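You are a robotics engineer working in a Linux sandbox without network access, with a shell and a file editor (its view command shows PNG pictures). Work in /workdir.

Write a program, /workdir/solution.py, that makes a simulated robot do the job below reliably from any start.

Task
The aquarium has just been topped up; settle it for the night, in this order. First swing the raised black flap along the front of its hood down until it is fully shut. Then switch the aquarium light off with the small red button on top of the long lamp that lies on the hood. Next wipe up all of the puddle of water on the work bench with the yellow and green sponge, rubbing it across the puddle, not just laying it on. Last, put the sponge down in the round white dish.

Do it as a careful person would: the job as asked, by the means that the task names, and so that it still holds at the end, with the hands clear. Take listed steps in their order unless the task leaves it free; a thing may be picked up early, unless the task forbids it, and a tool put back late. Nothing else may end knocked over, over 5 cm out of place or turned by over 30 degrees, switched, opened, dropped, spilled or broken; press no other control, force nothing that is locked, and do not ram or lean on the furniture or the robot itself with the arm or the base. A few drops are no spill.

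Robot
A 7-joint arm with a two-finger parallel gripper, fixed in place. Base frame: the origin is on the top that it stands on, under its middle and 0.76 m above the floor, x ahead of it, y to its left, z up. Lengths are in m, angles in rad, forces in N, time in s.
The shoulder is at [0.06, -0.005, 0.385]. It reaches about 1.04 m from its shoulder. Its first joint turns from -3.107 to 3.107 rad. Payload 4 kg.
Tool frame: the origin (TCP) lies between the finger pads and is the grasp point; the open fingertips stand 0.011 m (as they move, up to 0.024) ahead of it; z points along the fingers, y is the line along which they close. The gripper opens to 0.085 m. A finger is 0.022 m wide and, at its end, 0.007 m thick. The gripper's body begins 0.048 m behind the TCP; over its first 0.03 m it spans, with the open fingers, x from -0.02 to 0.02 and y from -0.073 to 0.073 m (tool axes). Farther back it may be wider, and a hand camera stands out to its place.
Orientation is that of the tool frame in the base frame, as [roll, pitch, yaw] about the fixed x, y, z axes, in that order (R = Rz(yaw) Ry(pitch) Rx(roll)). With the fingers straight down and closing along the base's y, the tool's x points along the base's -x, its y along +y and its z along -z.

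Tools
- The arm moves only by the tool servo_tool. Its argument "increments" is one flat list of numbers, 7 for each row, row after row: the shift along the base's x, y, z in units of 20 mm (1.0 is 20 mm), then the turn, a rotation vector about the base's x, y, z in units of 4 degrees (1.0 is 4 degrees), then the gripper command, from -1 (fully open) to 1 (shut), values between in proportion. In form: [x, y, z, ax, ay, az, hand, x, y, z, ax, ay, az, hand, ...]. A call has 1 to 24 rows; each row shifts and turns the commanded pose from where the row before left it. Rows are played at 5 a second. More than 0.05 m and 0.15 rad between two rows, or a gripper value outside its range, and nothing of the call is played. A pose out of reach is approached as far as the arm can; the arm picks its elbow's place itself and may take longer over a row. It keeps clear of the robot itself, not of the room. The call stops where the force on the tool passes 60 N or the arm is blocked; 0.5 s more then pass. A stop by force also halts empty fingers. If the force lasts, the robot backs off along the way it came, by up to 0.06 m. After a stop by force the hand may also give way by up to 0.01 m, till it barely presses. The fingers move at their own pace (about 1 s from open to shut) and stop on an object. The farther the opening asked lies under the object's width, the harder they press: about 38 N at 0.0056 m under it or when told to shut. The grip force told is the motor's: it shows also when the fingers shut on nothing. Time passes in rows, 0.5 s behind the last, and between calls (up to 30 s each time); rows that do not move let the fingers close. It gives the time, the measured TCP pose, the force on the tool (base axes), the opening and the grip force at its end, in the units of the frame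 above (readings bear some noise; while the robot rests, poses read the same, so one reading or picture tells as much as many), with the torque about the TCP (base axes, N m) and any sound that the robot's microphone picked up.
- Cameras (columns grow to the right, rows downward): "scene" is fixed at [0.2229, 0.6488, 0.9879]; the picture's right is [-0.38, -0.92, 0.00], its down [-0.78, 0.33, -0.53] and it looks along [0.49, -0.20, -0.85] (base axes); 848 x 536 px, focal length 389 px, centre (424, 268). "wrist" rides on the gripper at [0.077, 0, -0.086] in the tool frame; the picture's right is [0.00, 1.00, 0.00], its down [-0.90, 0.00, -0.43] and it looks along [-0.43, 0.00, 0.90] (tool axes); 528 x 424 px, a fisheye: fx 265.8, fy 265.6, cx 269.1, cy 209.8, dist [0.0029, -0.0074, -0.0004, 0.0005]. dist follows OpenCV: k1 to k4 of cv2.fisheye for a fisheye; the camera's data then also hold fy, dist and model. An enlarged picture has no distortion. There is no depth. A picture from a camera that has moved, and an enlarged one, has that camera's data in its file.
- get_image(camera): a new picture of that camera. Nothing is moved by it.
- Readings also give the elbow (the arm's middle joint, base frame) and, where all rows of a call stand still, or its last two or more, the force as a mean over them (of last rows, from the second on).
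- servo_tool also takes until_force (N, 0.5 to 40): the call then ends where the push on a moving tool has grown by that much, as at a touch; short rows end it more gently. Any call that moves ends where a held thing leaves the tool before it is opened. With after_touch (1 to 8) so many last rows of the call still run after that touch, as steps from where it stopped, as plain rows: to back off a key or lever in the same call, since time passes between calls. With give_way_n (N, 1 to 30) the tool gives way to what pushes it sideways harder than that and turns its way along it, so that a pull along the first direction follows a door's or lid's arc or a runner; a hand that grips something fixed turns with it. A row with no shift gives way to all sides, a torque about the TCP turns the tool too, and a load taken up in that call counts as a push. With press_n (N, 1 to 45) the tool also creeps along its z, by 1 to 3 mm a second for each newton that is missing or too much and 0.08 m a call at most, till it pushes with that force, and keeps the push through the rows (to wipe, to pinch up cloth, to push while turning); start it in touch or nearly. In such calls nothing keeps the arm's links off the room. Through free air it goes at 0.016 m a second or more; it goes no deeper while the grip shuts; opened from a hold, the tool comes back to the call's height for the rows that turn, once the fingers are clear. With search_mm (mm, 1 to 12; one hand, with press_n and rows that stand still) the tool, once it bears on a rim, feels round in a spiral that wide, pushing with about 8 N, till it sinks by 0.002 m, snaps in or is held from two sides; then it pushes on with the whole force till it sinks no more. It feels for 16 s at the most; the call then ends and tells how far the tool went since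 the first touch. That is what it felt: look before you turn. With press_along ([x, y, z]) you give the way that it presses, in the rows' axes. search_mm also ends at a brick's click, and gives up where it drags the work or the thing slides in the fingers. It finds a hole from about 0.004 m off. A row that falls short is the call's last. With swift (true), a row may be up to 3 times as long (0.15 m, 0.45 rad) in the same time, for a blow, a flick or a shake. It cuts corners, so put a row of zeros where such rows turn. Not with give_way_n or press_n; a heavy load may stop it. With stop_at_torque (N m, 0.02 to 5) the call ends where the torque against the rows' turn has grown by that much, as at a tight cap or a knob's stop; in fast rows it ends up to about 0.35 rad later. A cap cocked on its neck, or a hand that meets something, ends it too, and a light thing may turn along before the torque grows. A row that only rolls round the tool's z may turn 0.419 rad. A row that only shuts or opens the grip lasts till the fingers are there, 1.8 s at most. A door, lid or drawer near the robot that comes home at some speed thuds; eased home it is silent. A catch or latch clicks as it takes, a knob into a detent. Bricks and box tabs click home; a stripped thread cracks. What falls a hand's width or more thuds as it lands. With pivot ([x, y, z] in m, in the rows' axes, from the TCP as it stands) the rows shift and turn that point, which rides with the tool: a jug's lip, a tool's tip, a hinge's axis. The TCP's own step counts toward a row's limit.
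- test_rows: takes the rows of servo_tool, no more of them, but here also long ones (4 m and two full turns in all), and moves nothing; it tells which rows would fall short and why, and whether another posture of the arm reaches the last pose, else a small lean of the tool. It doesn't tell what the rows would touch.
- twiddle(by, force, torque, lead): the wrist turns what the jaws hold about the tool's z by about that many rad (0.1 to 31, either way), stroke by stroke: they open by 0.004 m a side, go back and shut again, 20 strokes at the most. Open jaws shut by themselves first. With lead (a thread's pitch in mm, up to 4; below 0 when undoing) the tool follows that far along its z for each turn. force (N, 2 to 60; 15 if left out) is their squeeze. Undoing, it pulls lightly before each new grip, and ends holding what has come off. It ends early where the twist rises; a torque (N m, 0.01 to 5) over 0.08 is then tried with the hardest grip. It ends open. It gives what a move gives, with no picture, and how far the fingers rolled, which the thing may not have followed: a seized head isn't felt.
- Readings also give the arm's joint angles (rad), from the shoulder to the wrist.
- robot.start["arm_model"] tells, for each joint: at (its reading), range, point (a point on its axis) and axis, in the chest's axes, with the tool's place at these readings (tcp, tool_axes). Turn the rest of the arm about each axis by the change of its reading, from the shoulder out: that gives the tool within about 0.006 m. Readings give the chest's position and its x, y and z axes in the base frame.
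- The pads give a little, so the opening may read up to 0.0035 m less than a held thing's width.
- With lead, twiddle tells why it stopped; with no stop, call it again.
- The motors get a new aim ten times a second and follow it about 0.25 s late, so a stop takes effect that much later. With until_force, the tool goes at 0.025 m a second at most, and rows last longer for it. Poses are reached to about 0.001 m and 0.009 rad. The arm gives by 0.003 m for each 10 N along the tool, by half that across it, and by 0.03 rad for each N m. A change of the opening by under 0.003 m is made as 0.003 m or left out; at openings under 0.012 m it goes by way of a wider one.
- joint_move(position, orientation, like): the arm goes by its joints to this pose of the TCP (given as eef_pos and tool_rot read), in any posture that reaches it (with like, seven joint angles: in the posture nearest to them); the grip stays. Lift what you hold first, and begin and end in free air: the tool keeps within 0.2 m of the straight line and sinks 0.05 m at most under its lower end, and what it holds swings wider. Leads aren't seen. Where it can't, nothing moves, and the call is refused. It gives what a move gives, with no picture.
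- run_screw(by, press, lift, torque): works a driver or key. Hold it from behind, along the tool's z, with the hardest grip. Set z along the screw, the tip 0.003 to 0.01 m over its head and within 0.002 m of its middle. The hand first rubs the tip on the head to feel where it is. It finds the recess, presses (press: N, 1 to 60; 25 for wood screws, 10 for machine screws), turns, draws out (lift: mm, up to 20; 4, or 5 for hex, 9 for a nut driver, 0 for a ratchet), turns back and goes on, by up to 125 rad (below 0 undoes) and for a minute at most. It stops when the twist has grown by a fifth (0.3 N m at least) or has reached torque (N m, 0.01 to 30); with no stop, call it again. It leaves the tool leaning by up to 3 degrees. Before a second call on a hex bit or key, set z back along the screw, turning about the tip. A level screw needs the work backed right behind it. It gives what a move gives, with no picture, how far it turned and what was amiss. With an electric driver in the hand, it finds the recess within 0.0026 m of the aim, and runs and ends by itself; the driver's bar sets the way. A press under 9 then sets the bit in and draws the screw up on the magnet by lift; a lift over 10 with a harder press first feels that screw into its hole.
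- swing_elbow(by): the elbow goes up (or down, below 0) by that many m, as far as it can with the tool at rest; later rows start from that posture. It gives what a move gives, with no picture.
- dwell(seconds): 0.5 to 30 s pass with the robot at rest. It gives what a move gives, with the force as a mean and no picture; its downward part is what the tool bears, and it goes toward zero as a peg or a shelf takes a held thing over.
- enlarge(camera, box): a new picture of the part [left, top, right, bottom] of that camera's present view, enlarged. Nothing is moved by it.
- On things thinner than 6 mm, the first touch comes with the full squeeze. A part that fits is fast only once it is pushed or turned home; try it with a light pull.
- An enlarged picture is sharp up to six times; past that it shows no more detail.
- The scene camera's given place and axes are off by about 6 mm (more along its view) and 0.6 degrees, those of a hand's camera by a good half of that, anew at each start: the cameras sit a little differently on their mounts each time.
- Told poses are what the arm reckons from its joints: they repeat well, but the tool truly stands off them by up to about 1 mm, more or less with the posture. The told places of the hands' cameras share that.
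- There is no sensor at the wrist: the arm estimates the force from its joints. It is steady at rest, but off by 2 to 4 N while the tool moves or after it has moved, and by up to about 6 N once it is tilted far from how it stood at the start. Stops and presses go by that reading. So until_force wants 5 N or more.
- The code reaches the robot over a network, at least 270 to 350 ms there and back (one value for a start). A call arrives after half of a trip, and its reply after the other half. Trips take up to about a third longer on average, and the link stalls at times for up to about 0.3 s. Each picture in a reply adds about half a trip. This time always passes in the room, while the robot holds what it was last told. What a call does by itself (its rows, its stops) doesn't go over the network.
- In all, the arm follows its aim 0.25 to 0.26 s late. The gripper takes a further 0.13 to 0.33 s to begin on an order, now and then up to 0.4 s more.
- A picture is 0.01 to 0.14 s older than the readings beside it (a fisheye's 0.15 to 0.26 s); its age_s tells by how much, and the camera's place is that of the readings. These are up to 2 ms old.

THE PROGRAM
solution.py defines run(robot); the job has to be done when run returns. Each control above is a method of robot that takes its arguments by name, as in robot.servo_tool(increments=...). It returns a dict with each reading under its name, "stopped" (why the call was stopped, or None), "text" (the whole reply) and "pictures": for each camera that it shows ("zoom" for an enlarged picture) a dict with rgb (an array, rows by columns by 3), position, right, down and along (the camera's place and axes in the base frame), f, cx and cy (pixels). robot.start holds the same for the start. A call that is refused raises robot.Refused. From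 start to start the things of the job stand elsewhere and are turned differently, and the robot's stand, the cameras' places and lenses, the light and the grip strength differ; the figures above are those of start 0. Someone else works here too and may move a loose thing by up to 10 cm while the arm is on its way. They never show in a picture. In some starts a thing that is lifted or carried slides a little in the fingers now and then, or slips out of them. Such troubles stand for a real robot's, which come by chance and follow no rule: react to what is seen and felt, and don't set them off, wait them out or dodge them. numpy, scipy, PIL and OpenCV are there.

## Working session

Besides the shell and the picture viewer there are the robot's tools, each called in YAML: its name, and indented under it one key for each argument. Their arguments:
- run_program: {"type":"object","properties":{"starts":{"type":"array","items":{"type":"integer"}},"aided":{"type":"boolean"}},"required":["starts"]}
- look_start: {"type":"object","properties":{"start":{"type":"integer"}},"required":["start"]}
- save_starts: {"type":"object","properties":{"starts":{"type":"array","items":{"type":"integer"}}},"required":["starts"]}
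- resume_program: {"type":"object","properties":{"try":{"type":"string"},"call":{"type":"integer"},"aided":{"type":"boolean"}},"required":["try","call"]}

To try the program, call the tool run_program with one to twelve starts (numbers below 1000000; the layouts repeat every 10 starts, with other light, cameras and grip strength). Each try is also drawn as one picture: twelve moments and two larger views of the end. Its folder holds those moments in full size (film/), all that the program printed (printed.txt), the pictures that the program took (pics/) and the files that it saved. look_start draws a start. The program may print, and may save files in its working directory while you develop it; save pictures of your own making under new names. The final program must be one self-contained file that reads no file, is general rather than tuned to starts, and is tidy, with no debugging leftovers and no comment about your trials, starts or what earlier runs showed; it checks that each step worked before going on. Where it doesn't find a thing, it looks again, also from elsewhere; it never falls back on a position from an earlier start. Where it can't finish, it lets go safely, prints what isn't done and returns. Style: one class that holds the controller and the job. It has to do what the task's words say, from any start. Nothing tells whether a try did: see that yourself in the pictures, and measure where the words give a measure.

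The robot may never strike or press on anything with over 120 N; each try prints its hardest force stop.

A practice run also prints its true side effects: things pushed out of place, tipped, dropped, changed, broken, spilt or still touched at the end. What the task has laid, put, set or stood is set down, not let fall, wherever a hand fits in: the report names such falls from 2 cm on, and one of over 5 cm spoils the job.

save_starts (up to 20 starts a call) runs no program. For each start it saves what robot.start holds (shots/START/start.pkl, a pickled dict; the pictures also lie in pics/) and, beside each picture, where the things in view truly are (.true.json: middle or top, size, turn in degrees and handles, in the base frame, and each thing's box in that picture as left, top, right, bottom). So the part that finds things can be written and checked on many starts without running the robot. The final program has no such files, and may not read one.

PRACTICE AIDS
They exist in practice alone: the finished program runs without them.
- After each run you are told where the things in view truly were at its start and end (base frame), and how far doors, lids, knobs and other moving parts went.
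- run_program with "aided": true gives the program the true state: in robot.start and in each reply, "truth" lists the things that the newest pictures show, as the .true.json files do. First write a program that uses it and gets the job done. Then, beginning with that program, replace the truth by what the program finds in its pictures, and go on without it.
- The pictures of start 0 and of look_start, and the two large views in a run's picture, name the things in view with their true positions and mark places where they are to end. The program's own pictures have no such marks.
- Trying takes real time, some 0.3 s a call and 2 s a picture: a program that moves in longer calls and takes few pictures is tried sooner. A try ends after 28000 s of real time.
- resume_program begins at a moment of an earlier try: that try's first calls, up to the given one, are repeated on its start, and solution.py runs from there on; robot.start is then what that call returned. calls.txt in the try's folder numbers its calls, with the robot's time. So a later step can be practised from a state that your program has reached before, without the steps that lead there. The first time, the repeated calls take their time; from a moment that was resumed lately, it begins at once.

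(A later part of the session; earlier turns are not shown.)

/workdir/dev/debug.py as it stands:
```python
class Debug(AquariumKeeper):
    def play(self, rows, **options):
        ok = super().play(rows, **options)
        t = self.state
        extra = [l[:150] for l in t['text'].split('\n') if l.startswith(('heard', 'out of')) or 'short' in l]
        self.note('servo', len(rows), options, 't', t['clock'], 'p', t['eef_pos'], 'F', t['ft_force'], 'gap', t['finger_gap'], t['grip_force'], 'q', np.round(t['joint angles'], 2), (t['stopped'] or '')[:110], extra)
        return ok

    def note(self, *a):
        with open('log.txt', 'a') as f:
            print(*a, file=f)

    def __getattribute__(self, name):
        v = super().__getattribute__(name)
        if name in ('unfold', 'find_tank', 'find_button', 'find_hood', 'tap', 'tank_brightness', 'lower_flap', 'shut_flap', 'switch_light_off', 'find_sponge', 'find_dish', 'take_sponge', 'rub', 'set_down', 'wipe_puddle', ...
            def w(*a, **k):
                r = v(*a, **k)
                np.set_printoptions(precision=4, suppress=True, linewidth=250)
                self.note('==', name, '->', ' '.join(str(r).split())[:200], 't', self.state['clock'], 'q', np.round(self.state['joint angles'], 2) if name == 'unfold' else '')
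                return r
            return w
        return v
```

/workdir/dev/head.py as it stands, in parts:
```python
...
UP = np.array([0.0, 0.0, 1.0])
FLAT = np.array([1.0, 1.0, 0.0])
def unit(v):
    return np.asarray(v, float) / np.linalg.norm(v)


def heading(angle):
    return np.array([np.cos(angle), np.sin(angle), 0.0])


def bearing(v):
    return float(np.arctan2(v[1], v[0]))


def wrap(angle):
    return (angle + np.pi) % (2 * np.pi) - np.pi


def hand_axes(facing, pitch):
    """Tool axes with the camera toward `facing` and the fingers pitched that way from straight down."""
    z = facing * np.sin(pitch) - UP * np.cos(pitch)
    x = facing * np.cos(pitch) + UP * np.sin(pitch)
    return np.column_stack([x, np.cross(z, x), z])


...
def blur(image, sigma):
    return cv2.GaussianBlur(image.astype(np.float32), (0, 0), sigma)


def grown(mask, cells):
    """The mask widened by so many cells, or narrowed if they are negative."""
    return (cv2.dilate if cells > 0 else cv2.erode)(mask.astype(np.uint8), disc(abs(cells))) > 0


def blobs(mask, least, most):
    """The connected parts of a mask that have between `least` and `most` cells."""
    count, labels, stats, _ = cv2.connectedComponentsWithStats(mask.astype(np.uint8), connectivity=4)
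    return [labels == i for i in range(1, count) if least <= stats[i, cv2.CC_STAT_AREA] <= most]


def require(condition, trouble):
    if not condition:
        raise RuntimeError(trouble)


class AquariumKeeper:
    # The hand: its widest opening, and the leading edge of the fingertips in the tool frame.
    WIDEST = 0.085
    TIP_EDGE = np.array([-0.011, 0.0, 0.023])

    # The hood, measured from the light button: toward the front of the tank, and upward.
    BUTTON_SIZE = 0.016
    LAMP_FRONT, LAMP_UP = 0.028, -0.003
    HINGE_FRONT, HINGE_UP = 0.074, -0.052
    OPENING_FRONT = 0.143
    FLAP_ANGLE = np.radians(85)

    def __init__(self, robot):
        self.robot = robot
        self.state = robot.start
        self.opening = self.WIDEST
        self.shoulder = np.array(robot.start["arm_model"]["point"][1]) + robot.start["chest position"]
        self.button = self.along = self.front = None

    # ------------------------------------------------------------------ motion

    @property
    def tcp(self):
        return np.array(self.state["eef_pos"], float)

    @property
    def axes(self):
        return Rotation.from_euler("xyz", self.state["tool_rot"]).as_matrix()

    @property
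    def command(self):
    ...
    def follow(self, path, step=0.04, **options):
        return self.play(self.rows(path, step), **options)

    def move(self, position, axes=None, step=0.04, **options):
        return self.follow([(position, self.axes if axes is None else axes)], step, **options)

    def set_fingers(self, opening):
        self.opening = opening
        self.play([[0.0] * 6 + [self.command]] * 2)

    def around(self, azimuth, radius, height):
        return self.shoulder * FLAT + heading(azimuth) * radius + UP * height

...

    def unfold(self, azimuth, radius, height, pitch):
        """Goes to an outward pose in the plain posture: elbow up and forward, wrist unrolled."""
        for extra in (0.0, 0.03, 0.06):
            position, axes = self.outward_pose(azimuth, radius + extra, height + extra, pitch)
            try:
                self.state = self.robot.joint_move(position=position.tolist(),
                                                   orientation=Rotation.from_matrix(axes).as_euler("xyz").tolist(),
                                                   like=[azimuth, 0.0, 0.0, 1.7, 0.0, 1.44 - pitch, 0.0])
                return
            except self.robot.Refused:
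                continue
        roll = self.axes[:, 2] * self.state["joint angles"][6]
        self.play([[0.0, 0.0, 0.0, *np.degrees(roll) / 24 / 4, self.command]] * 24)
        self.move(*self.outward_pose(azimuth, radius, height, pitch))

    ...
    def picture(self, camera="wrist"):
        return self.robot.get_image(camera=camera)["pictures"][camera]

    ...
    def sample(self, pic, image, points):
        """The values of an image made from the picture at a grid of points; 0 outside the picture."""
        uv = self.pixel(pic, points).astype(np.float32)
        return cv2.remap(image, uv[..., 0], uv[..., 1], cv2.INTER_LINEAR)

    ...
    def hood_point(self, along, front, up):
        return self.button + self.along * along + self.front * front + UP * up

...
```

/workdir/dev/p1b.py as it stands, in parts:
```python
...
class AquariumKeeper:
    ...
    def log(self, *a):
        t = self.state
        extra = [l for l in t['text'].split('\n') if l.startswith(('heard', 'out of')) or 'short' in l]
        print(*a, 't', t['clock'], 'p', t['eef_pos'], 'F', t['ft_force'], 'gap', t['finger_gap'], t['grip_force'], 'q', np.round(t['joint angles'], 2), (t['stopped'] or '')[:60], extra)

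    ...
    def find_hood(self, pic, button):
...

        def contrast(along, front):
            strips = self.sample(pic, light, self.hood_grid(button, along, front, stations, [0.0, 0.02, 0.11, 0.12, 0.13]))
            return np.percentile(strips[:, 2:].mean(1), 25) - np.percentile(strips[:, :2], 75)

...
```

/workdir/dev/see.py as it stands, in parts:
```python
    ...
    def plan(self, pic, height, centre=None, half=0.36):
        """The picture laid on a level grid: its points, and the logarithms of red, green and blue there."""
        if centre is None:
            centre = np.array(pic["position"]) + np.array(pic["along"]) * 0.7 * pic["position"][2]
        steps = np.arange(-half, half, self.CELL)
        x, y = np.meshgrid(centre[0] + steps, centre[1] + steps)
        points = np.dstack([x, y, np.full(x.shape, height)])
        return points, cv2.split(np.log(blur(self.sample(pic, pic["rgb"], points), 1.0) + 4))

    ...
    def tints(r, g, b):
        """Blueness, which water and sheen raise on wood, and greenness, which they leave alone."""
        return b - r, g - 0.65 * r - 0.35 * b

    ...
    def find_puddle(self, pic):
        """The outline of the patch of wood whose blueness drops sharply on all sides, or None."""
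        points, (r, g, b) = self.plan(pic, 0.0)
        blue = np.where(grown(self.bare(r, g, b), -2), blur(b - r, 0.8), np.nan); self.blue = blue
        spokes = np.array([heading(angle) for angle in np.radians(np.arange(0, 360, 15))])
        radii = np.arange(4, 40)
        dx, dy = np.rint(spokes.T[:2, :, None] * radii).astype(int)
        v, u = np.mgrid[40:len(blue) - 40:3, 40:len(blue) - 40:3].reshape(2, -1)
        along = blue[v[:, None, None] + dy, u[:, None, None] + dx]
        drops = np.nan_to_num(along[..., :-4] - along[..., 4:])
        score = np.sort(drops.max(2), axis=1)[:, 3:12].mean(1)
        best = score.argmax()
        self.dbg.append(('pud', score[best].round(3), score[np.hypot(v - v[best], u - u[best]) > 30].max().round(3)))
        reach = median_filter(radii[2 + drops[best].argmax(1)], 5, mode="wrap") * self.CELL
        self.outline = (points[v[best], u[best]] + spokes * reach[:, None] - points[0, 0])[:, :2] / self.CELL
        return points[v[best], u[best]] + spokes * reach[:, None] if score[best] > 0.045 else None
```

View /workdir/v/m.png

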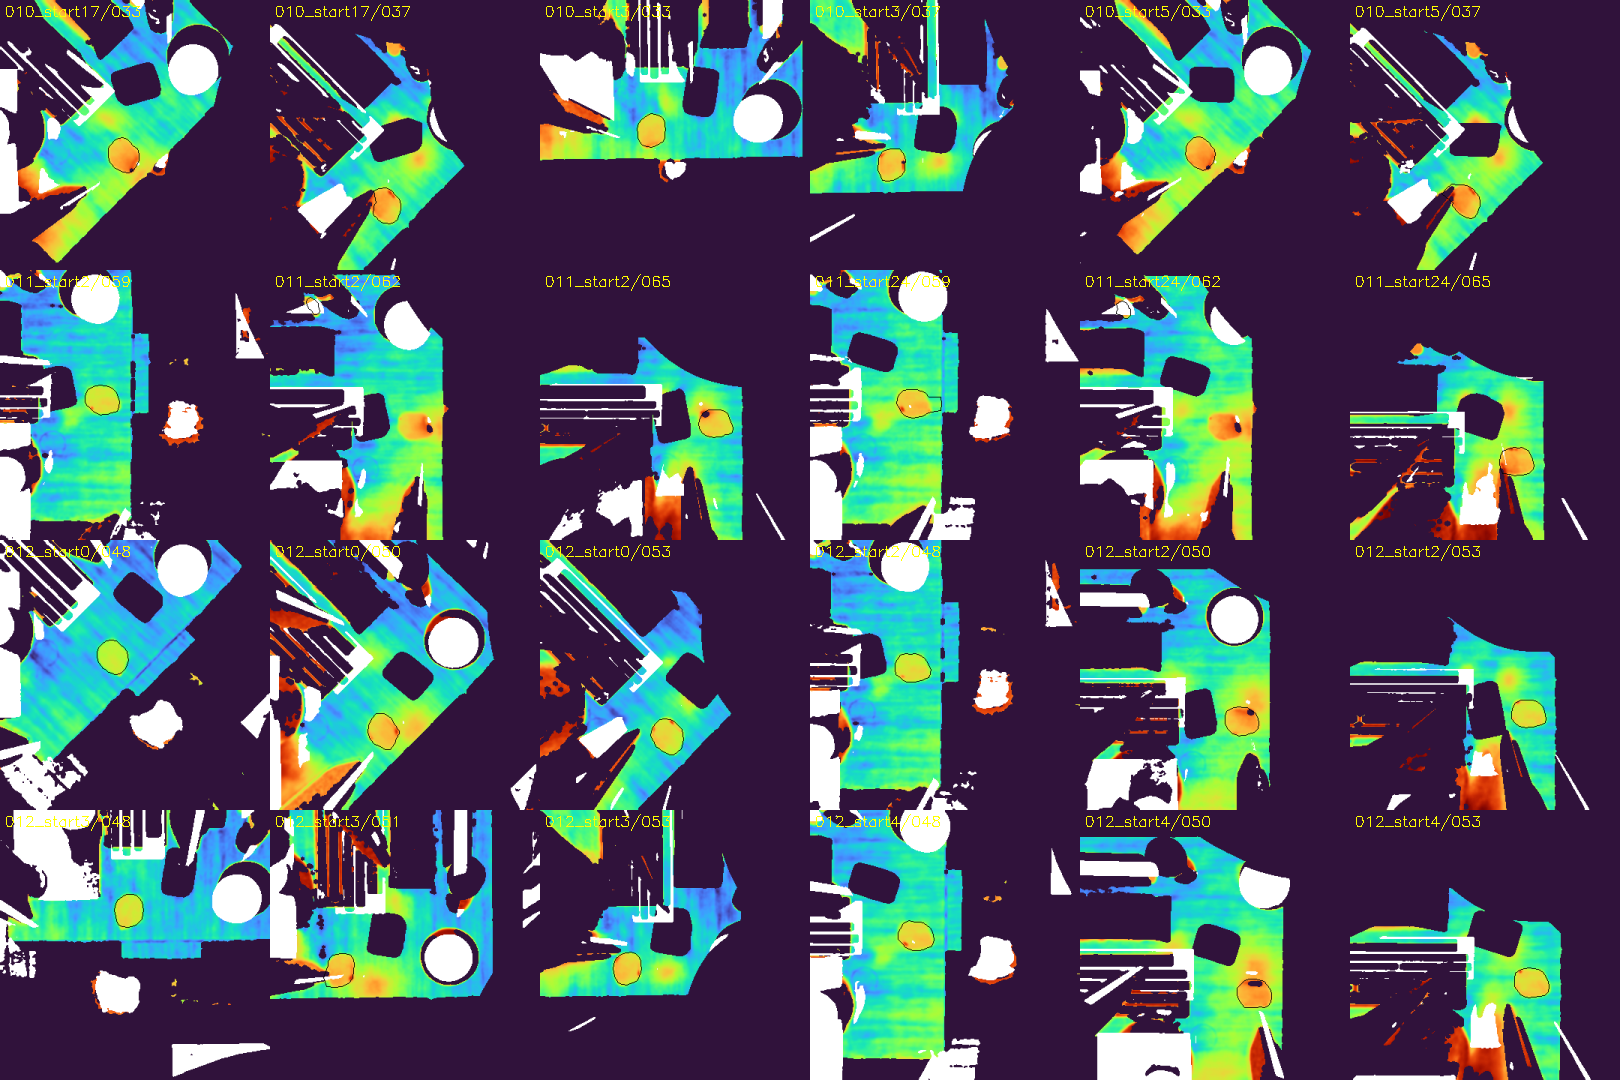

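```bash
cd /workdir/dev; python3 - <<'E'
s=open('head.py').read()
s=s.replace('''    FLAP_ANGLE = np.radians(85)
''','''    FLAP_ANGLE = np.radians(85)

    # The things on the bench, and the cell size of the grids on which they are looked for.
    SPONGE = np.array([0.09, 0.06, 0.032])
    DISH_RADIUS, DISH_HEIGHT = 0.065, 0.051
    SEAT_IN_DISH = 0.025
    CELL = 0.002

    # Work on the bench: the hand leans so as to reach close to the base, and carries just over the dish's rim.
    LEAN = np.radians(-15)
    CARRY = 0.105
    PINCH = 0.036
''')
s=s.replace('''    TIP_EDGE = np.array([-0.011, 0.0, 0.023])
''','''    TIP_EDGE = np.array([-0.011, 0.0, 0.023])

    # Spheres (x, y, z, radius) that wrap the hand, and the corners of a box round the robot's base plate.
    HAND = np.array([[0, -0.03, -0.02, 0.02], [0, 0.03, -0.02, 0.02], [0, -0.045, -0.06, 0.022],
                     [0, 0.045, -0.06, 0.022], [0, 0, -0.1, 0.05], [0.07, 0, -0.1, 0.035]])
    PLATE = np.array([[-0.09, -0.125, 0.0], [0.12, 0.222, 0.1]])
''')
s=s.replace('''        self.button = self.along = self.front = None
''','''        self.button = self.along = self.front = None
        self.wood = self.sponge = self.dish = None
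        self.overviews = {}
''')
s=s.replace('''    def unfold(self''','''    def arc_to(self, position, facing, pitch):
        """Poses on a way round the shoulder, on which the wrist does not roll through its back."""
        def polar(point, direction, tilt):
            out = (point - self.shoulder) * FLAT
            return np.array([bearing(out), np.linalg.norm(out), point[2], wrap(bearing(direction) - bearing(out)), tilt])

        now = unit(np.cross(UP, self.axes[:, 1]))
        first = polar(self.tcp, now, np.arctan2(self.axes[:, 2] @ now, -self.axes[2, 2]))
        last = polar(position, facing, pitch)
        turn = np.hypot(last[0] + last[3] - first[0] - first[3], last[4] - first[4])
        count = int(max(np.linalg.norm(position - self.tcp) / 0.035, turn / 0.125)) + 1
        return [(self.around(azimuth, radius, height), hand_axes(heading(azimuth + roll), tilt))
                for azimuth, radius, height, roll, tilt in np.linspace(first, last, count + 1)[1:]]

    def swing(self, position, facing, pitch):
        return self.follow(self.arc_to(position, facing, pitch))

    def outward(self, point):
        return unit((point - self.shoulder) * FLAT)

    def clears_plate(self, position, axes):
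        centres = position + self.HAND[:, :3] @ axes.T
        return np.min(np.linalg.norm(centres - np.clip(centres, *self.PLATE), axis=1) - self.HAND[:, 3]) > 0.012

    def can_follow(self, path):
        if not all(self.clears_plate(*pose) for pose in path):
            return False
        rows = self.rows(path[::len(path) // 12 + 1] + path[-1:], step=1.0, turn=1.0)
        return "every row is in reach" in self.robot.test_rows(increments=np.ravel(rows).tolist())["text"]

    def unfold(self''')
open('head.py','w').write(s)
E
cat > bench.py <<'E'

    # ------------------------------------------------------------------ seeing the bench

    def plan(self, pic, height, centre=None, half=0.5):
        """The picture laid on a level grid: its points, and the logarithms of red, green and blue there."""
        if centre is None:
            centre = np.array(pic["position"]) + np.array(pic["along"]) * 0.7 * pic["position"][2]
        steps = np.arange(-half, half, self.CELL)
        x, y = np.meshgrid(centre[0] + steps, centre[1] + steps)
        points = np.dstack([x, y, np.full(x.shape, height)])
        return points, cv2.split(np.log(blur(self.sample(pic, pic["rgb"], points), 1.0) + 4))

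    def cells(self, points, places):
        """The column and row of a grid at which these places lie."""
        return np.clip(np.rint((places - points[0, 0])[..., :2] / self.CELL), 0, len(points) - 1).astype(np.int32)

    def enclosed(self, points, outline):
        return cv2.fillPoly(np.zeros(points.shape[:2], np.uint8), [self.cells(points, outline)], 1) > 0

    @staticmethod
    def tints(r, g, b):
        """Blueness, which water and sheen raise on wood, and greenness, which they leave alone."""
        return b - r, g - 0.65 * r - 0.35 * b

    def wood_tints(self, pic, centre):
        """The blueness and greenness of the bench round a thing that lies on it."""
        points, (r, g, b) = self.plan(pic, 0.0, centre, 0.1)
        blue, green = self.tints(r, g, b)
        ring = (np.abs(np.linalg.norm((points - centre) * FLAT, axis=2) - 0.08) < 0.02) & (blue < -0.25) & (g > 3.9)
        return np.median(blue[ring]), np.median(green[ring])

    def bare(self, r, g, b):
        """Where a grid shows nothing but the bench's wood, wet or dry."""
        blue, green = self.tints(r, g, b)
        return (np.abs(blur(green, 1.0) - self.wood[1]) < 0.04) & (np.abs(blue - self.wood[0] - 0.1) < 0.3) & (g > 3.7)

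    def free_bench(self, pic, centre, puddle=None):
        """A function that tells what share of some places lies on bench where only the sponge or water is."""
        points, colours = self.plan(pic, 0.0, centre, 0.2)
        free = self.bare(*colours) | grown((self.tints(*colours)[1] > 0.15) & (colours[1] > 4.1), 4)
        if puddle is not None:
            free |= self.enclosed(points, puddle)
        free = grown(grown(free, 2), -2)
        return lambda places: free.T[tuple(self.cells(points, places).T)].mean()

    def find_sponge(self, pic, height):
        """The middle and the long direction of the sponge's top, if that lies at about this height."""
        points, (r, g, b) = self.plan(pic, height)
        blue, green = self.tints(r, g, b)
        for face in (g - r > 0.1, blue < -0.9):
            found = []
            for blob in blobs(face & (green > 0.15), 600, 2600):
                middle, sides, angle = cv2.minAreaRect(points[blob][:, :2].astype(np.float32))
                misfit = np.abs(np.log(np.sort(sides)[::-1] / self.SPONGE[:2])).max()
                if misfit < 0.3 and blob.sum() * self.CELL ** 2 > 0.8 * sides[0] * sides[1]:
                    length = heading(np.radians(angle if sides[0] > sides[1] else angle + 90))
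                    found.append((misfit, np.array([*middle, height]), length))
            if found:
                return min(found, key=lambda f: f[0])[1:]
        return None

    def find_dish(self, pic, least, centre=None):
        """The middle of a white round of the dish's size, of whose rim at least this share shows."""
        points, (r, g, b) = self.plan(pic, self.DISH_HEIGHT, centre, 0.5 if centre is None else 0.2)
        blue, green = self.tints(r, g, b)
        white = (blue > self.wood[0] + 0.33) & (green < 0.12) & (g > 4.2)
        steps = np.arange(-40, 41) * self.CELL
        beyond = np.hypot(*np.meshgrid(steps, steps)) - self.DISH_RADIUS
        inner, outer = np.abs(beyond + 0.007) < 0.005, np.abs(beyond - 0.007) < 0.005
        score = blur(cv2.filter2D(white.astype(np.float32), -1, inner / inner.sum() - outer / outer.sum()), 1.0)
        best = np.unravel_index(score.argmax(), score.shape)
        self.note('   dish score', score[best])  # DEV
        return points[best] * FLAT if score[best] > least else None

    def find_puddle(self, pic, centre=None):
        """The outline of the patch of wood whose blueness drops sharply on all sides, or None."""
        points, (r, g, b) = self.plan(pic, 0.0, centre, 0.4 if centre is None else 0.11)
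        bare = grown(self.bare(r, g, b), -2)
        blue = np.where(bare, blur(b - r, 0.8), np.nan)
        spokes = np.array([heading(angle) for angle in np.radians(np.arange(0, 360, 15))])
        radii = np.arange(4, 40)
        du, dv = np.rint(spokes.T[:2, :, None] * radii).astype(int)
        v, u = np.mgrid[40:len(blue) - 40:3, 40:len(blue) - 40:3].reshape(2, -1)
        roomy = blur(bare, 12)[v, u] > 0.7
        if not roomy.any():
            return None
        v, u = v[roomy], u[roomy]
        profiles = blue[v[:, None, None] + dv, u[:, None, None] + du]
        drops = np.nan_to_num(profiles[..., :-4] - profiles[..., 4:])
        score = np.sort(drops.max(2), axis=1)[:, 3:12].mean(1)
        best = score.argmax()
        reach = median_filter(radii[2 + drops[best].argmax(1)], 5, mode="wrap") * self.CELL
        self.note('   puddle score', score[best], score[np.hypot(v - v[best], u - u[best]) > 30].max(initial=0))  # DEV
        return points[v[best], u[best]] + spokes * reach[:, None] if score[best] > 0.055 else None

    def water_left(self, before, after, puddle):
        """The places of the puddle that look as they did before, and still greyer than the wood round them."""
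        points, old = self.plan(before, 0.0, puddle.mean(0), 0.11)
        new = self.plan(after, 0.0, puddle.mean(0), 0.11)[1]
        inside = self.enclosed(points, puddle)
        seen = grown(self.bare(*new), -2)
        ring = grown(inside, 12) & ~grown(inside, 4) & seen
        core = grown(inside, -3) & seen
        require(core.sum() > 0.3 * inside.sum() and ring.any(), "the place of the puddle could not be seen")
        was, now = blur(old[2] - old[0], 1.0), blur(new[2] - new[0], 1.0)
        was -= np.median((was - now)[ring])
        dry = blur(now * ring, 8) / np.maximum(blur(ring, 8), 1e-6)
        contrast = max(np.median((was - dry)[core]), 0.06)
        wet = grown(inside, 2) & seen & (was - now < 0.4 * contrast) & (now - dry > 0.55 * contrast)
        self.note('   water: seen', core.sum() / grown(inside, -3).sum(), 'contrast', contrast, 'change', np.median((was - now)[core]), 'wet', wet.sum())  # DEV
        return points[sum(blobs(wet, 12, wet.size), np.zeros(wet.shape)) > 0]

    def search(self, finder, what):
        """Tries a finder on views of the bench from above, and takes them from further places as needed."""
        azimuth = bearing(self.hood_point(0.1, 0.06, 0.0) - self.shoulder)
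        for view in ((0.0, 0.45), (-0.5, 0.4), (0.5, 0.4), (-0.25, 0.28), (0.25, 0.28), (-1.1, 0.45), (1.1, 0.45)):
            if view not in self.overviews:
                self.rise(0.2)
                self.swing(self.around(azimuth + view[0], 0.4, view[1]), heading(azimuth + view[0]), 0.1)
                self.overviews[view] = self.picture()
            found = finder(self.overviews[view])
            if found is not None:
                return found
        raise RuntimeError(f"the {what} was not found")

    def view_from_above(self, place, height):
        out = self.outward(place)
        self.rise(min(height, 0.15))
        self.swing(self.around(bearing(out), max((place - self.shoulder) @ out, 0.31), height), out, 0.0)
        return self.picture()

    def confirm_puddle(self, overview):
        """The puddle's outline and the picture from close by that shows it where the overview does."""
        rough = self.find_puddle(overview)
        if rough is None:
            return None
        pic = self.view_from_above(rough.mean(0), 0.2)
        outline = self.find_puddle(pic, rough.mean(0))
        return None if outline is None else (outline, pic)

    # ------------------------------------------------------------------ sponge and puddle

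    def rise(self, height):
        if self.tcp[2] < height - 0.01:
            self.move(self.tcp * FLAT + UP * height)

    def holding(self):
        return 0.0 < self.opening <= self.PINCH and self.state["grip_force"] > 2.5 and self.state["finger_gap"] > 0.015

    def choose_facing(self, pic, place, facings, height):
        """Of these ways for the hand to face over a place, a reachable one with free bench under its camera."""
        free, out = self.free_bench(pic, place), self.outward(place)

        def cost(facing):
            side = np.cross(UP, facing)
            under = [place + facing * x + side * y for x in np.arange(0.08, 0.14, 0.01) for y in np.arange(-0.04, 0.05, 0.01)]
            return (wrap(bearing(facing) - bearing(out)) / 2.5) ** 2 - free(np.array(under))

        for facing in sorted(facings, key=cost):
            way = self.arc_to(place * FLAT + UP * max(self.CARRY, height + 0.05), facing, self.LEAN)
            if facing @ out > -0.75 and self.can_follow(way + [(place * FLAT + UP * height, way[-1][1])]):
                return facing
        return None

    def sight_sponge(self, pic):
        """Finds the sponge on the bench or, a little higher, in the dish."""
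        raised = self.find_sponge(pic, self.SPONGE[2] + self.SEAT_IN_DISH)
        if raised is not None and self.dish is not None and np.linalg.norm(raised[0] * FLAT - self.dish) < self.DISH_RADIUS:
            return raised
        return self.find_sponge(pic, self.SPONGE[2])

    def close_in_on_sponge(self, pic, middle, length):
        """Brings the open fingers down astride the sponge; False if it is no longer where it was seen."""
        facing = self.choose_facing(pic, middle, [length, -length], middle[2])
        if facing is None:
            skewed = [heading(bearing(length) + half + skew) for half in (0, np.pi) for skew in (-0.35, 0.35)]
            facing = self.choose_facing(pic, middle, skewed, middle[2])
        require(facing is not None, "the sponge lies out of reach")
        self.swing(middle * FLAT + UP * max(self.CARRY, middle[2] + 0.07), facing, self.LEAN)
        seen = self.find_sponge(self.picture(), middle[2])
        if seen is None or np.linalg.norm(seen[0] - middle) > 0.025 or abs(seen[1] @ length) < 0.97:
            return False
        middle, axes = seen[0], hand_axes(facing, self.LEAN)
        self.move(middle + UP * 0.05, axes)
        self.move(middle, axes, step=0.005, until_force=8)
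        seen = self.find_sponge(self.picture(), middle[2])
        return self.tcp[2] < middle[2] + 0.012 and (seen is None or np.linalg.norm(seen[0] - middle) < 0.015)

    def take_sponge(self):
        for _ in range(6):
            self.set_fingers(self.WIDEST)
            pic = self.view_from_above(self.sponge, 0.25)
            seen = self.sight_sponge(pic)
            if seen is None:
                self.overviews = {}
                self.sponge = self.search(self.sight_sponge, "sponge")[0]
                continue
            self.sponge = seen[0]
            if self.close_in_on_sponge(pic, *seen):
                self.set_fingers(self.PINCH)
                self.rise(self.CARRY)
                if self.holding():
                    return
        raise RuntimeError("the sponge could not be picked up")

    def carry(self, position, facing):
        """Carries the sponge there; if it slips out on the way, notes where that was and returns False."""
        self.rise(self.CARRY)
        if self.holding():
            self.swing(position, facing, self.LEAN)
        self.sponge = self.tcp
        return self.holding()

    def lookout(self, puddle):
        """A low pose beside the puddle from which the sponge in the hand does not hide it."""
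        azimuth = bearing(puddle.mean(0) - self.shoulder)
        radius = max(np.linalg.norm((puddle.mean(0) - self.shoulder) * FLAT), 0.27)
        side = np.copysign(1.0, wrap(bearing(self.tcp - self.shoulder) - azimuth))
        for turn in (side * 0.16 / radius, -side * 0.16 / radius):
            pose = self.around(azimuth + turn, radius, self.CARRY), heading(azimuth + turn)
            if self.can_follow(self.arc_to(*pose, self.LEAN)):
                return pose
        raise RuntimeError("there is no room beside the puddle")

    def strokes(self, wet, facing, free):
        """Points to rub through, there and back in overlapping lanes, and by how much they overrun the water."""
        across, axes = np.cross(UP, facing), hand_axes(facing, self.LEAN)
        sole = np.array([facing * x + across * y for x in np.linspace(-0.04, 0.04, 7) for y in np.linspace(-0.025, 0.025, 7)])
        depth, width = wet @ facing, wet @ across
        spread, half = max(np.ptp(depth) / 2 - 0.028, 0.008), np.ptp(width) / 2
        middle = facing * (depth.min() + depth.max()) / 2 + across * (width.min() + width.max()) / 2
        lanes = [middle + facing * offset for offset in np.linspace(-spread, spread, int(spread / 0.02) + 2)]

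        def room(way):
            runs = np.arange(0.0, half + 0.035, 0.005)
            fits = [all(free(lane + way * run + sole) > 0.85 and self.clears_plate(lane + way * run + UP * 0.03, axes)
                        for lane in lanes) for run in runs]
            return np.cumprod(fits).sum() * 0.005 - 0.005

        (far, way), (near, _) = sorted(((room(way), way) for way in (across, -across)), key=lambda r: r[0])
        points = [lane + way * run for lane in lanes for run in (-near, far, -near)]
        return points, (2 * far + near) / 3 - half

    def rub(self, wet, free):
        out = bearing(self.outward(wet.mean(0)))
        options = [(*self.strokes(wet, heading(out + roll), free), roll) for roll in np.radians(np.arange(-90, 91, 15))]
        for points, overrun, roll in sorted(options, key=lambda o: 0.005 * abs(o[2]) - o[1]):
            facing = heading(out + roll)
            axes = hand_axes(facing, self.LEAN)
            way = self.arc_to(points[0] + UP * self.CARRY, facing, self.LEAN)
            if self.can_follow(way[-1:] + [(point + UP * 0.03, axes) for point in points]):
                break
        else:
            raise RuntimeError("the puddle lies out of reach")
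        self.note('   strokes', np.round(points, 3)[:, :2].tolist(), 'overrun', overrun, 'roll', roll)  # DEV
        if not self.carry(points[0] + UP * self.CARRY, facing):
            return
        self.move(points[0] + UP * 0.06, axes)
        self.move(points[0] + UP * 0.024, axes, step=0.004, until_force=6)
        for point in points[1:]:
            if not self.holding():
                break
            self.move(point + UP * self.tcp[2], axes, step=0.01, press_n=8, press_along=[0, 0, -1])
        self.sponge = self.tcp

    def wipe_puddle(self):
        self.sponge = self.search(self.sight_sponge, "sponge")[0]
        self.wood = self.wood_tints(list(self.overviews.values())[-1], self.sponge)
        self.dish = self.search(lambda pic: self.find_dish(pic, 0.7), "dish")
        puddle, close_up = self.search(self.confirm_puddle, "puddle")
        free = self.free_bench(close_up, puddle.mean(0), puddle)
        self.take_sponge()
        lookout, before, wet = self.lookout(puddle), None, puddle
        for _ in range(8):
            if not self.holding():
                self.take_sponge()
            if not self.carry(*lookout):
                continue
            if before is None:
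                before = self.picture()
            else:
                wet = self.water_left(before, self.picture(), puddle)
                if not len(wet):
                    return
            self.rub(wet, free)
        raise RuntimeError("some water still shows")

    def let_go(self):
        self.set_fingers(0.075)
        self.move(self.tcp + UP * 0.05, step=0.015)
        self.opening = self.WIDEST
        self.rise(0.2)

    def hover_over_dish(self):
        """Carries the sponge over the dish, following it if it has been moved; False if that fails."""
        for _ in range(4):
            out = bearing(self.outward(self.dish))
            facings = [heading(out + roll) for roll in np.radians(np.arange(-135, 136, 15))]
            facing = self.choose_facing(next(iter(self.overviews.values())), self.dish, facings, 0.05)
            require(facing is not None, "the dish stands out of reach")
            if not self.carry(self.dish + UP * self.CARRY, facing):
                return False
            seen = self.find_dish(self.picture(), 0.42, self.dish)
            if seen is None:
                self.overviews = {}
                self.dish = self.search(lambda pic: self.find_dish(pic, 0.6), "dish")
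                continue
            shift, self.dish = np.linalg.norm(seen - self.dish), seen
            if shift < 0.02:
                return self.carry(self.dish + UP * self.CARRY, facing)
        return False

    def sponge_in_dish(self):
        pic = self.view_from_above(self.dish, 0.25)
        dish = self.find_dish(pic, 0.5, self.dish)
        if dish is not None:
            self.dish = dish
        seen = self.sight_sponge(pic)
        return dish is not None and seen is not None and np.linalg.norm(seen[0] * FLAT - dish) < 0.025

    def put_sponge_away(self):
        for _ in range(5):
            if not self.holding():
                self.take_sponge()
            if not self.hover_over_dish():
                continue
            self.move(self.dish + UP * 0.03, step=0.004, until_force=6)
            if self.holding() and self.tcp[2] > self.DISH_HEIGHT + self.SPONGE[2] - 0.008:
                continue
            self.let_go()
            if self.sponge_in_dish():
                return
        raise RuntimeError("the sponge did not come to lie in the dish")

    # ------------------------------------------------------------------ the job

    def stand_down(self):
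        """Sets down what the hand holds, in the dish if that can be done, and lifts the hand clear."""
        try:
            if self.holding():
                self.put_sponge_away()
        except (RuntimeError, self.robot.Refused):
            if self.holding():
                self.move(self.tcp * FLAT + UP * 0.025, step=0.005, until_force=6)
                self.let_go()
        self.move(self.tcp + UP * 0.08)

    def run(self):
        steps = [("shut the flap", self.shut_flap), ("switch the light off", self.switch_light_off),
                 ("wipe up the puddle", self.wipe_puddle), ("put the sponge in the dish", self.put_sponge_away)]
        for index, (_, step) in enumerate(steps):
            try:
                step()
            except (RuntimeError, self.robot.Refused) as trouble:
                print(f"Stopped because {trouble}. Not done: {', '.join(name for name, _ in steps[index:])}.")
                self.stand_down()
                return
        print("Flap shut, light off, puddle wiped up, sponge in the dish.")
E
cat > tail.py <<'E'


def run(robot):
    AquariumKeeper(robot).run()
E
cat > mk.sh <<'E'
#!/bin/bash
cd /workdir/dev
if [ "$1" = final ]; then cat head.py bench.py tail.py | grep -v '# DEV' > ../solution.py
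else (cat head.py bench.py debug.py; if [ -n "$1" ]; then cat $1; else sed 's/AquariumKeeper/Debug/' tail.py; fi) > ../solution.py; fi
cd ..; python3 -c "import solution"
E
chmod +x mk.sh; sed -i "s/'holding', 'plan_strokes', 'free_facing'/'choose_facing', 'can_follow', 'lookout', 'sponge_in_dish', 'hover_over_dish', 'close_in_on_sponge', 'water_left'/" debug.py; ./mk.sh; grep -n "^4[0-9]\|^3[0-9]" ../runs/012_start0/calls.txt
```

```text
30:30 61.6 s servo_tool
31:31 62.6 s servo_tool
32:32 66.0 s servo_tool
33:33 68.0 s servo_tool
34:34 70.4 s servo_tool
35:35 70.8 s get_image
36:36 73.0 s servo_tool
37:37 73.3 s get_image
38:38 76.2 s servo_tool
39:39 76.5 s get_image
40:40 78.7 s servo_tool
41:41 79.2 s get_image
```

run_program:
  starts: [0,2,3]
  aided: true

```text
start 0: the program ran to its end; ended at 140 s after 75 calls; force stops 0; side effects: none; picture: runs/013_start0/film.png
truly, at the start (base frame, m): feeding flap middle [0.876, 0.365, 0.373], turned to 85.0 degrees (shut 0.0, open 100.0); strip light button middle [0.814, 0.192, 0.385], slid to -0.0 (shut 0.0, open 0.003); sponge middle [0.391, -0.08, 0.016]; plastic dish middle [0.502, -0.163, 0.025], turned -135.0 degrees; red goldfish middle [0.74, 0.272, 0.302], turned 49.0 degrees
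truly, at the end (base frame, m): feeding flap middle [0.85, 0.39, 0.332], turned to -0.0 degrees (shut 0.0, open 100.0); strip light button middle [0.814, 0.192, 0.385], slid to -0.0 (shut 0.0, open 0.003); sponge middle [0.505, -0.159, 0.035]; plastic dish middle [0.504, -0.162, 0.025], turned -135.0 degrees; strip light plug middle [0.593, -0.31, 0.14], turned -135.0 degrees; lid middle [0.417, -0.29, 0.104], turned -135.0 degrees; filter plug middle [0.515, -0.387, 0.14], turned -135.0 degrees; fish flakes middle [0.417, -0.29, 0.055], turned -135.0 degrees; postcard middle [0.742, -0.176, 0.414], turned -135.0 degrees
truly, parts that move: feeding flap turns from 0 (shut) to 100 (open) degrees: 85 at the start, -0 to 85 on the way, -0 at the end; strip light button slides from 0 (shut) to 3 (open) mm: -0 at the start, -0 to 1.4 on the way, -0 at the end; filter button slides from 0 (shut) to 3 (open) mm: -0 at the start, -0 to -0 on the way, -0 at the end
Flap shut, light off, puddle wiped up, sponge in the dish.

start 2: the program ran to its end; ended at 132 s after 75 calls; force stops 0; side effects: none; picture: runs/013_start2/film.png
truly, at the start (base frame, m): feeding flap middle [0.877, -0.362, 0.373], turned to 85.0 degrees (shut 0.0, open 100.0); strip light button middle [0.711, -0.44, 0.385], slid to -0.0 (shut 0.0, open 0.003); sponge middle [0.159, -0.21, 0.016]; plastic dish middle [0.251, -0.452, 0.025], turned -99.0 degrees
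truly, at the end (base frame, m): feeding flap middle [0.877, -0.326, 0.332], turned to -0.0 degrees (shut 0.0, open 100.0); strip light button middle [0.712, -0.44, 0.385], slid to -0.0 (shut 0.0, open 0.003); sponge middle [0.253, -0.448, 0.035]; plastic dish middle [0.251, -0.451, 0.025], turned -99.0 degrees; strip light plug middle [0.2, -0.638, 0.14], turned 180.0 degrees; lid middle [0.09, -0.5, 0.104], turned 180.0 degrees; fish flakes middle [0.09, -0.5, 0.055], turned 180.0 degrees; filter plug middle [0.09, -0.638, 0.14], turned 180.0 degrees; postcard middle [0.4, -0.65, 0.414], turned -180.0 degrees
truly, parts that move: feeding flap turns from 0 (shut) to 100 (open) degrees: 85 at the start, -0 to 85 on the way, -0 at the end; strip light button slides from 0 (shut) to 3 (open) mm: -0 at the start, -0 to 1.9 on the way, -0 at the end; filter button slides from 0 (shut) to 3 (open) mm: -0 at the start, -0 to -0 on the way, -0 at the end
Flap shut, light off, puddle wiped up, sponge in the dish.

start 3: the program ran to its end; ended at 138 s after 75 calls; force stops 0; side effects: none; picture: runs/013_start3/film.png
truly, at the start (base frame, m): feeding flap middle [0.362, 0.827, 0.373], turned to 85.0 degrees (shut 0.0, open 100.0); strip light button middle [0.44, 0.661, 0.385], slid to -0.0 (shut 0.0, open 0.003); sponge middle [0.312, 0.132, 0.016]; plastic dish middle [0.47, 0.19, 0.025], turned -90.0 degrees; red goldfish middle [0.331, 0.665, 0.302], turned 94.0 degrees
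truly, at the end (base frame, m): feeding flap middle [0.326, 0.827, 0.332], turned to -0.0 degrees (shut 0.0, open 100.0); strip light button middle [0.44, 0.661, 0.385], slid to -0.0 (shut 0.0, open 0.003); sponge middle [0.467, 0.188, 0.036]; plastic dish middle [0.469, 0.189, 0.025], turned -90.0 degrees; strip light plug middle [0.638, 0.15, 0.14], turned -90.0 degrees; lid middle [0.5, 0.04, 0.104], turned -90.0 degrees; filter plug middle [0.638, 0.04, 0.14], turned -90.0 degrees; fish flakes middle [0.5, 0.04, 0.055], turned -90.0 degrees; postcard middle [0.65, 0.35, 0.414], turned -90.0 degrees
truly, parts that move: feeding flap turns from 0 (shut) to 100 (open) degrees: 85 at the start, -0 to 85 on the way, -0 at the end; strip light button slides from 0 (shut) to 3 (open) mm: -0 at the start, -0 to 2 on the way, -0 at the end; filter button slides from 0 (shut) to 3 (open) mm: -0 at the start, -0 to -0 on the way, -0 at the end
Flap shut, light off, puddle wiped up, sponge in the dish.
```

```bash
cd /workdir; sed -n '/switch_light_off/,$p' runs/013_start3/log.txt | cut -c1-235; for s in 0 2; do sed -n '/switch_light_off/,$p' runs/013_start$s/log.txt | grep -E '^   |press_n|until|heard' | cut -c1-200; done
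```

```text
== switch_light_off -> None t 68.9 q 
servo 6 {} t 71.5 p [0.2172, 0.368, 0.4507] F [-0.1, 0.8, 0.5] gap 0.0853 0.0 q [ 0.82  0.16 -0.4   1.56  0.06  1.33 -0.04]  []
== find_sponge -> (array([0.3038, 0.1457, 0.057 ]), array([-0.1644, 0.9864, 0. ])) t 71.5 q 
== find_sponge -> (array([0.3069, 0.1307, 0.032 ]), array([-0.1644, 0.9864, 0. ])) t 71.5 q 
   dish score 0.9397595
== find_dish -> [0.4629 0.1878 0. ] t 71.5 q 
   puddle score 0.14167984 0.04798223
servo 8 {} t 74.6 p [0.2021, 0.2768, 0.2005] F [-1.9, 1.4, 1.4] gap 0.0853 0.0 q [ 0.84  0.39 -0.32  2.22  0.22  0.56 -0.21]  []
   puddle score 0.16836606 0.0
servo 2 {} t 76.5 p [0.2021, 0.2769, 0.2004] F [-1.5, 1.4, 1.3] gap 0.0853 0.0 q [ 0.84  0.39 -0.31  2.22  0.22  0.56 -0.21]  []
servo 6 {} t 78.7 p [0.3369, 0.1464, 0.2494] F [0.8, 1.9, -0.2] gap 0.0853 0.0 q [ 0.36  0.25 -0.14  2.16  0.05  0.73 -0.04]  []
== find_sponge -> (array([0.3189, 0.1356, 0.057 ]), array([-0.1644, 0.9864, 0. ])) t 78.7 q 
== find_sponge -> (array([0.3113, 0.1311, 0.032 ]), array([-0.1644, 0.9864, 0. ])) t 78.7 q 
== can_follow -> True t 78.7 q 
== choose_facing -> [-0.1644 0.9864 0. ] t 78.7 q 
servo 11 {} t 82.8 p [0.3116, 0.1316, 0.1054] F [0.3, -0.1, 1.0] gap 0.0853 0.1 q [ 0.67  0.68 -0.08  2.28  0.71  0.42  0.32]  []
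== find_sponge -> (array([0.3112, 0.1327, 0.032 ]), array([-0.1644, 0.9864, 0. ])) t 82.8 q 
servo 1 {} t 84.4 p [0.3115, 0.1329, 0.0825] F [0.5, -0.2, 1.2] gap 0.0853 0.1 q [ 0.71  0.74 -0.02  2.29  0.76  0.34  0.27]  []
servo 11 {'until_force': 8} t 87.5 p [0.3118, 0.1332, 0.0316] F [-0.4, -0.3, 0.3] gap 0.0853 0.1 q [0.82 0.91 0.13 2.28 0.83 0.15 0.18]  []
== find_sponge -> (array([0.3095, 0.1375, 0.032 ]), array([-0.1521, 0.9884, 0. ])) t 87.5 q 
== close_in_on_sponge -> True t 87.5 q 
servo 2 {} t 90.7 p [0.3124, 0.1332, 0.0342] F [-1.4, -0.4, 5.1] gap 0.0395 8.5 q [0.82 0.9  0.13 2.28 0.83 0.16 0.18]  []
servo 2 {} t 92.2 p [0.3112, 0.1332, 0.1033] F [1.1, 0.3, -0.4] gap 0.0387 6.4 q [ 0.67  0.68 -0.08  2.28  0.72  0.41  0.3 ]  []
== take_sponge -> None t 92.2 q 
== can_follow -> True t 92.2 q 
== lookout -> (array([0.3002, 0.131 , 0.105 ]), array([0.8709, 0.4915, 0. ])) t 92.2 q 
servo 10 {} t 95.5 p [0.3011, 0.1311, 0.1044] F [-0.7, -1.6, 0.8] gap 0.0387 6.6 q [ 0.44  0.7  -0.09  2.17  0.12  0.53 -0.1 ]  []
== can_follow -> True t 95.5 q 
   strokes [[0.192, 0.141], [0.146, 0.278], [0.192, 0.141], [0.214, 0.148], [0.168, 0.286], [0.214, 0.148]] overrun 0.02408052362373899 roll -0.7853981633974483
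servo 4 {} t 98.1 p [0.192, 0.1405, 0.1051] F [0.3, -0.4, 0.6] gap 0.0387 6.8 q [ 0.58  0.66 -0.12  2.45 -0.04  0.28 -0.32]  []
servo 2 {} t 99.3 p [0.1913, 0.1404, 0.0598] F [-1.2, -0.3, 1.8] gap 0.0387 7.0 q [ 0.57  0.83 -0.12  2.45 -0.04  0.11 -0.3 ]  []
servo 9 {'until_force': 6} t 101.8 p [0.1918, 0.1413, 0.0377] F [0.0, 1.3, 4.1] gap 0.0393 7.6 q [ 0.59  0.91 -0.11  2.44 -0.04  0.03 -0.3 ] stopped in row 8: the force on the tool changed by as much as was asked; the commanded pose no
servo 15 {'press_n': 8, 'press_along': [0, 0, -1]} t 105.6 p [0.1475, 0.2757, 0.0326] F [1.1, -5.6, 6.2] gap 0.0395 8.8 q [ 0.96  0.92 -0.15  2.19 -0.22  0.25 -0.52]  []
servo 15 {'press_n': 8, 'press_along': [0, 0, -1]} t 109.5 p [0.1927, 0.1452, 0.0324] F [-0.9, 5.1, 8.0] gap 0.0395 8.5 q [ 0.58  0.93 -0.12  2.43 -0.04  0.02 -0.29]  []
servo 3 {'press_n': 8, 'press_along': [0, 0, -1]} t 110.9 p [0.2103, 0.145, 0.0323] F [-4.5, 0.4, 6.7] gap 0.0395 8.7 q [ 0.57  0.92 -0.1   2.38 -0.04  0.11 -0.28]  []
servo 15 {'press_n': 8, 'press_along': [0, 0, -1]} t 114.7 p [0.1715, 0.2848, 0.0318] F [2.1, -5.4, 8.5] gap 0.0395 8.9 q [ 0.95  0.92 -0.12  2.13 -0.21  0.31 -0.51]  []
servo 15 {'press_n': 8, 'press_along': [0, 0, -1]} t 118.6 p [0.2136, 0.1525, 0.0314] F [-2.4, 4.5, 6.6] gap 0.0395 8.8 q [ 0.55  0.92 -0.12  2.37 -0.04  0.09 -0.26]  []
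== rub -> None t 118.6 q 
servo 2 {} t 120.0 p [0.213, 0.1504, 0.1026] F [-0.2, 0.0, -1.5] gap 0.0387 7.1 q [ 0.55  0.67 -0.12  2.39 -0.05  0.32 -0.28]  []
servo 3 {} t 121.5 p [0.3003, 0.1306, 0.105] F [-2.1, 0.7, -0.7] gap 0.0387 7.1 q [ 0.44  0.7  -0.08  2.17  0.1   0.54 -0.09]  []
   water: seen 1.0 contrast 0.2325069 change 0.22393042 wet 0
== water_left -> [] t 121.5 q 
== wipe_puddle -> None t 121.5 q 
== can_follow -> True t 121.5 q 
== choose_facing -> [0.7607 0.6491 0. ] t 121.5 q 
servo 5 {} t 124.3 p [0.4634, 0.1887, 0.1045] F [-2.5, -0.7, -0.3] gap 0.0387 6.4 q [ 0.41  0.9  -0.11  1.58  0.17  0.94  0.1 ]  []
   dish score 0.6707287
== find_dish -> [0.4689 0.1898 0. ] t 124.3 q 
servo 1 {} t 125.9 p [0.4685, 0.1889, 0.1054] F [-1.7, -1.1, -1.1] gap 0.0387 7.0 q [ 0.41  0.9  -0.11  1.56  0.17  0.95  0.1 ]  []
== hover_over_dish -> True t 125.9 q 
servo 19 {'until_force': 6} t 130.3 p [0.4693, 0.19, 0.0451] F [-2.1, 0.3, 2.7] gap 0.0387 7.4 q [ 0.42  1.02 -0.09  1.55  0.18  0.84  0.09] stopped in row 18: the force on the tool changed by as much as was asked; the commanded pose n
servo 2 {} t 132.4 p [0.4685, 0.1896, 0.0438] F [-1.9, -0.6, 0.7] gap 0.0749 0.1 q [ 0.42  1.02 -0.09  1.55  0.18  0.83  0.09]  []
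servo 4 {} t 134.1 p [0.4685, 0.1887, 0.0942] F [-2.2, 0.3, -3.5] gap 0.0749 0.0 q [ 0.41  0.92 -0.1   1.56  0.18  0.92  0.1 ]  []
servo 3 {} t 135.7 p [0.4692, 0.1892, 0.2] F [0.9, 0.2, 0.4] gap 0.0848 0.0 q [ 0.39  0.74 -0.13  1.51  0.15  1.15  0.13]  []
servo 3 {} t 137.1 p [0.4679, 0.19, 0.25] F [-0.6, 0.0, -0.6] gap 0.0848 0.1 q [ 0.37  0.51 -0.1   1.73  0.07  0.91 -0.06]  []
   dish score 0.8545478
== find_dish -> [0.4669 0.1878 0. ] t 137.1 q 
== find_sponge -> (array([0.4662, 0.1873, 0.057 ]), array([0.7682, 0.6402, 0. ])) t 137.1 q 
== sponge_in_dish -> True t 137.1 q 
== put_sponge_away -> None t 137.1 q 
   dish score 0.8695397
   puddle score 0.117262445 0.049356718
   puddle score 0.14232257 0.0
servo 11 {'until_force': 8} t 86.4 p [0.3923, -0.077, 0.0321] F [0.1, -1.6, 1.8] gap 0.0851 0.1 q [0.06 0.92 0.19 2.04 0.06 0.38 0.7 ]  []
   strokes [[0.344, -0.005], [0.266, 0.122], [0.344, -0.005], [0.374, 0.013], [0.295, 0.14], [0.374, 0.013]] overrun 0.033806782065305914 roll 0.2617993877991494
servo 9 {'until_force': 6} t 101.7 p [0.3438, -0.0054, 0.0399] F [0.1, 0.2, 2.3] gap 0.0371 7.6 q [ 0.23  0.89  0.17  2.17 -0.05  0.33  0.5 ] stopped in row 7: the force on the tool changed by as much
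servo 15 {'press_n': 8, 'press_along': [0, 0, -1]} t 105.6 p [0.2673, 0.1202, 0.0339] F [3.5, -5.8, 8.3] gap 0.0374 8.8 q [ 0.6   0.9   0.08  2.27 -0.23  0.24  0.24]  []
servo 15 {'press_n': 8, 'press_along': [0, 0, -1]} t 109.5 p [0.3404, -0.0019, 0.0325] F [-1.3, 4.0, 8.0] gap 0.0374 9.1 q [ 0.19  0.91  0.13  2.17 -0.03  0.32  0.49]  []
servo 4 {'press_n': 8, 'press_along': [0, 0, -1]} t 111.2 p [0.3723, 0.0098, 0.0321] F [-3.8, -2.8, 7.3] gap 0.0374 9.9 q [ 0.25  0.92  0.16  2.07 -0.04  0.41  0.45]  []
servo 16 {'press_n': 8, 'press_along': [0, 0, -1]} t 115.3 p [0.3002, 0.1401, 0.0324] F [3.6, -5.2, 8.3] gap 0.0374 9.6 q [ 0.61  0.9   0.1   2.16 -0.18  0.34  0.19]  []
servo 15 {'press_n': 8, 'press_along': [0, 0, -1]} t 119.1 p [0.3709, 0.017, 0.0319] F [-3.4, 5.7, 9.4] gap 0.0374 9.8 q [ 0.23  0.92  0.12  2.06 -0.02  0.41  0.44]  []
   water: seen 1.0 contrast 0.2006205 change 0.19815767 wet 0
   dish score 0.5103606
servo 19 {'until_force': 6} t 132.0 p [0.5086, -0.1581, 0.0428] F [-1.9, -0.3, 3.7] gap 0.0371 7.7 q [-0.18  1.06  0.23  1.46 -0.18  0.9   0.37] stopped in row 19: the force on the tool changed by as 
   dish score 0.70921516
   dish score 0.9421454
   puddle score 0.11072312 0.046019953
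   puddle score 0.12326014 0.0
servo 11 {'until_force': 8} t 82.1 p [0.1618, -0.2124, 0.0316] F [-0.1, 0.3, 0.8] gap 0.0851 0.2 q [-1.18  0.91  0.15  2.34 -1.08  0.28  0.58]  []
   strokes [[0.229, -0.238], [0.286, -0.099], [0.229, -0.238], [0.259, -0.25], [0.316, -0.111], [0.259, -0.25]] overrun 0.03346169427621148 roll 0.2617993877991494
servo 10 {'until_force': 6} t 96.0 p [0.2298, -0.2383, 0.0364] F [0.3, -2.0, 4.4] gap 0.0384 8.0 q [-0.65  0.91  0.26  2.14 -0.28  0.36  0.72] stopped in row 9: the force on the tool changed by as muc
servo 16 {'press_n': 8, 'press_along': [0, 0, -1]} t 100.0 p [0.2849, -0.1005, 0.0321] F [0.0, -6.4, 6.3] gap 0.0384 9.1 q [-0.28  0.91  0.17  2.26 -0.44  0.28  0.45]  []
servo 15 {'press_n': 8, 'press_along': [0, 0, -1]} t 103.9 p [0.2315, -0.2333, 0.0305] F [2.1, 5.6, 10.0] gap 0.0387 9.8 q [-0.66  0.92  0.23  2.14 -0.25  0.35  0.69]  []
servo 4 {'press_n': 8, 'press_along': [0, 0, -1]} t 105.5 p [0.2545, -0.2509, 0.0306] F [-4.9, 3.2, 7.8] gap 0.0384 9.2 q [-0.61  0.94  0.27  2.05 -0.24  0.43  0.65]  []
servo 16 {'press_n': 8, 'press_along': [0, 0, -1]} t 109.5 p [0.3173, -0.1165, 0.0315] F [-1.7, -5.8, 8.7] gap 0.0384 9.2 q [-0.27  0.91  0.19  2.15 -0.39  0.37  0.39]  []
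servo 15 {'press_n': 8, 'press_along': [0, 0, -1]} t 113.3 p [0.261, -0.2453, 0.0304] F [2.1, 5.3, 7.7] gap 0.0387 9.5 q [-0.64  0.93  0.23  2.05 -0.23  0.44  0.64]  []
   water: seen 1.0 contrast 0.17011166 change 0.17465967 wet 0
   dish score 0.6380528
servo 19 {'until_force': 6} t 125.1 p [0.2551, -0.4508, 0.0514] F [0.3, -1.6, 2.1] gap 0.0381 7.2 q [-0.95  1.09  0.4   1.39 -0.41  1.02  0.32] stopped in row 16: the force on the tool changed by as m
   dish score 0.7974947
```

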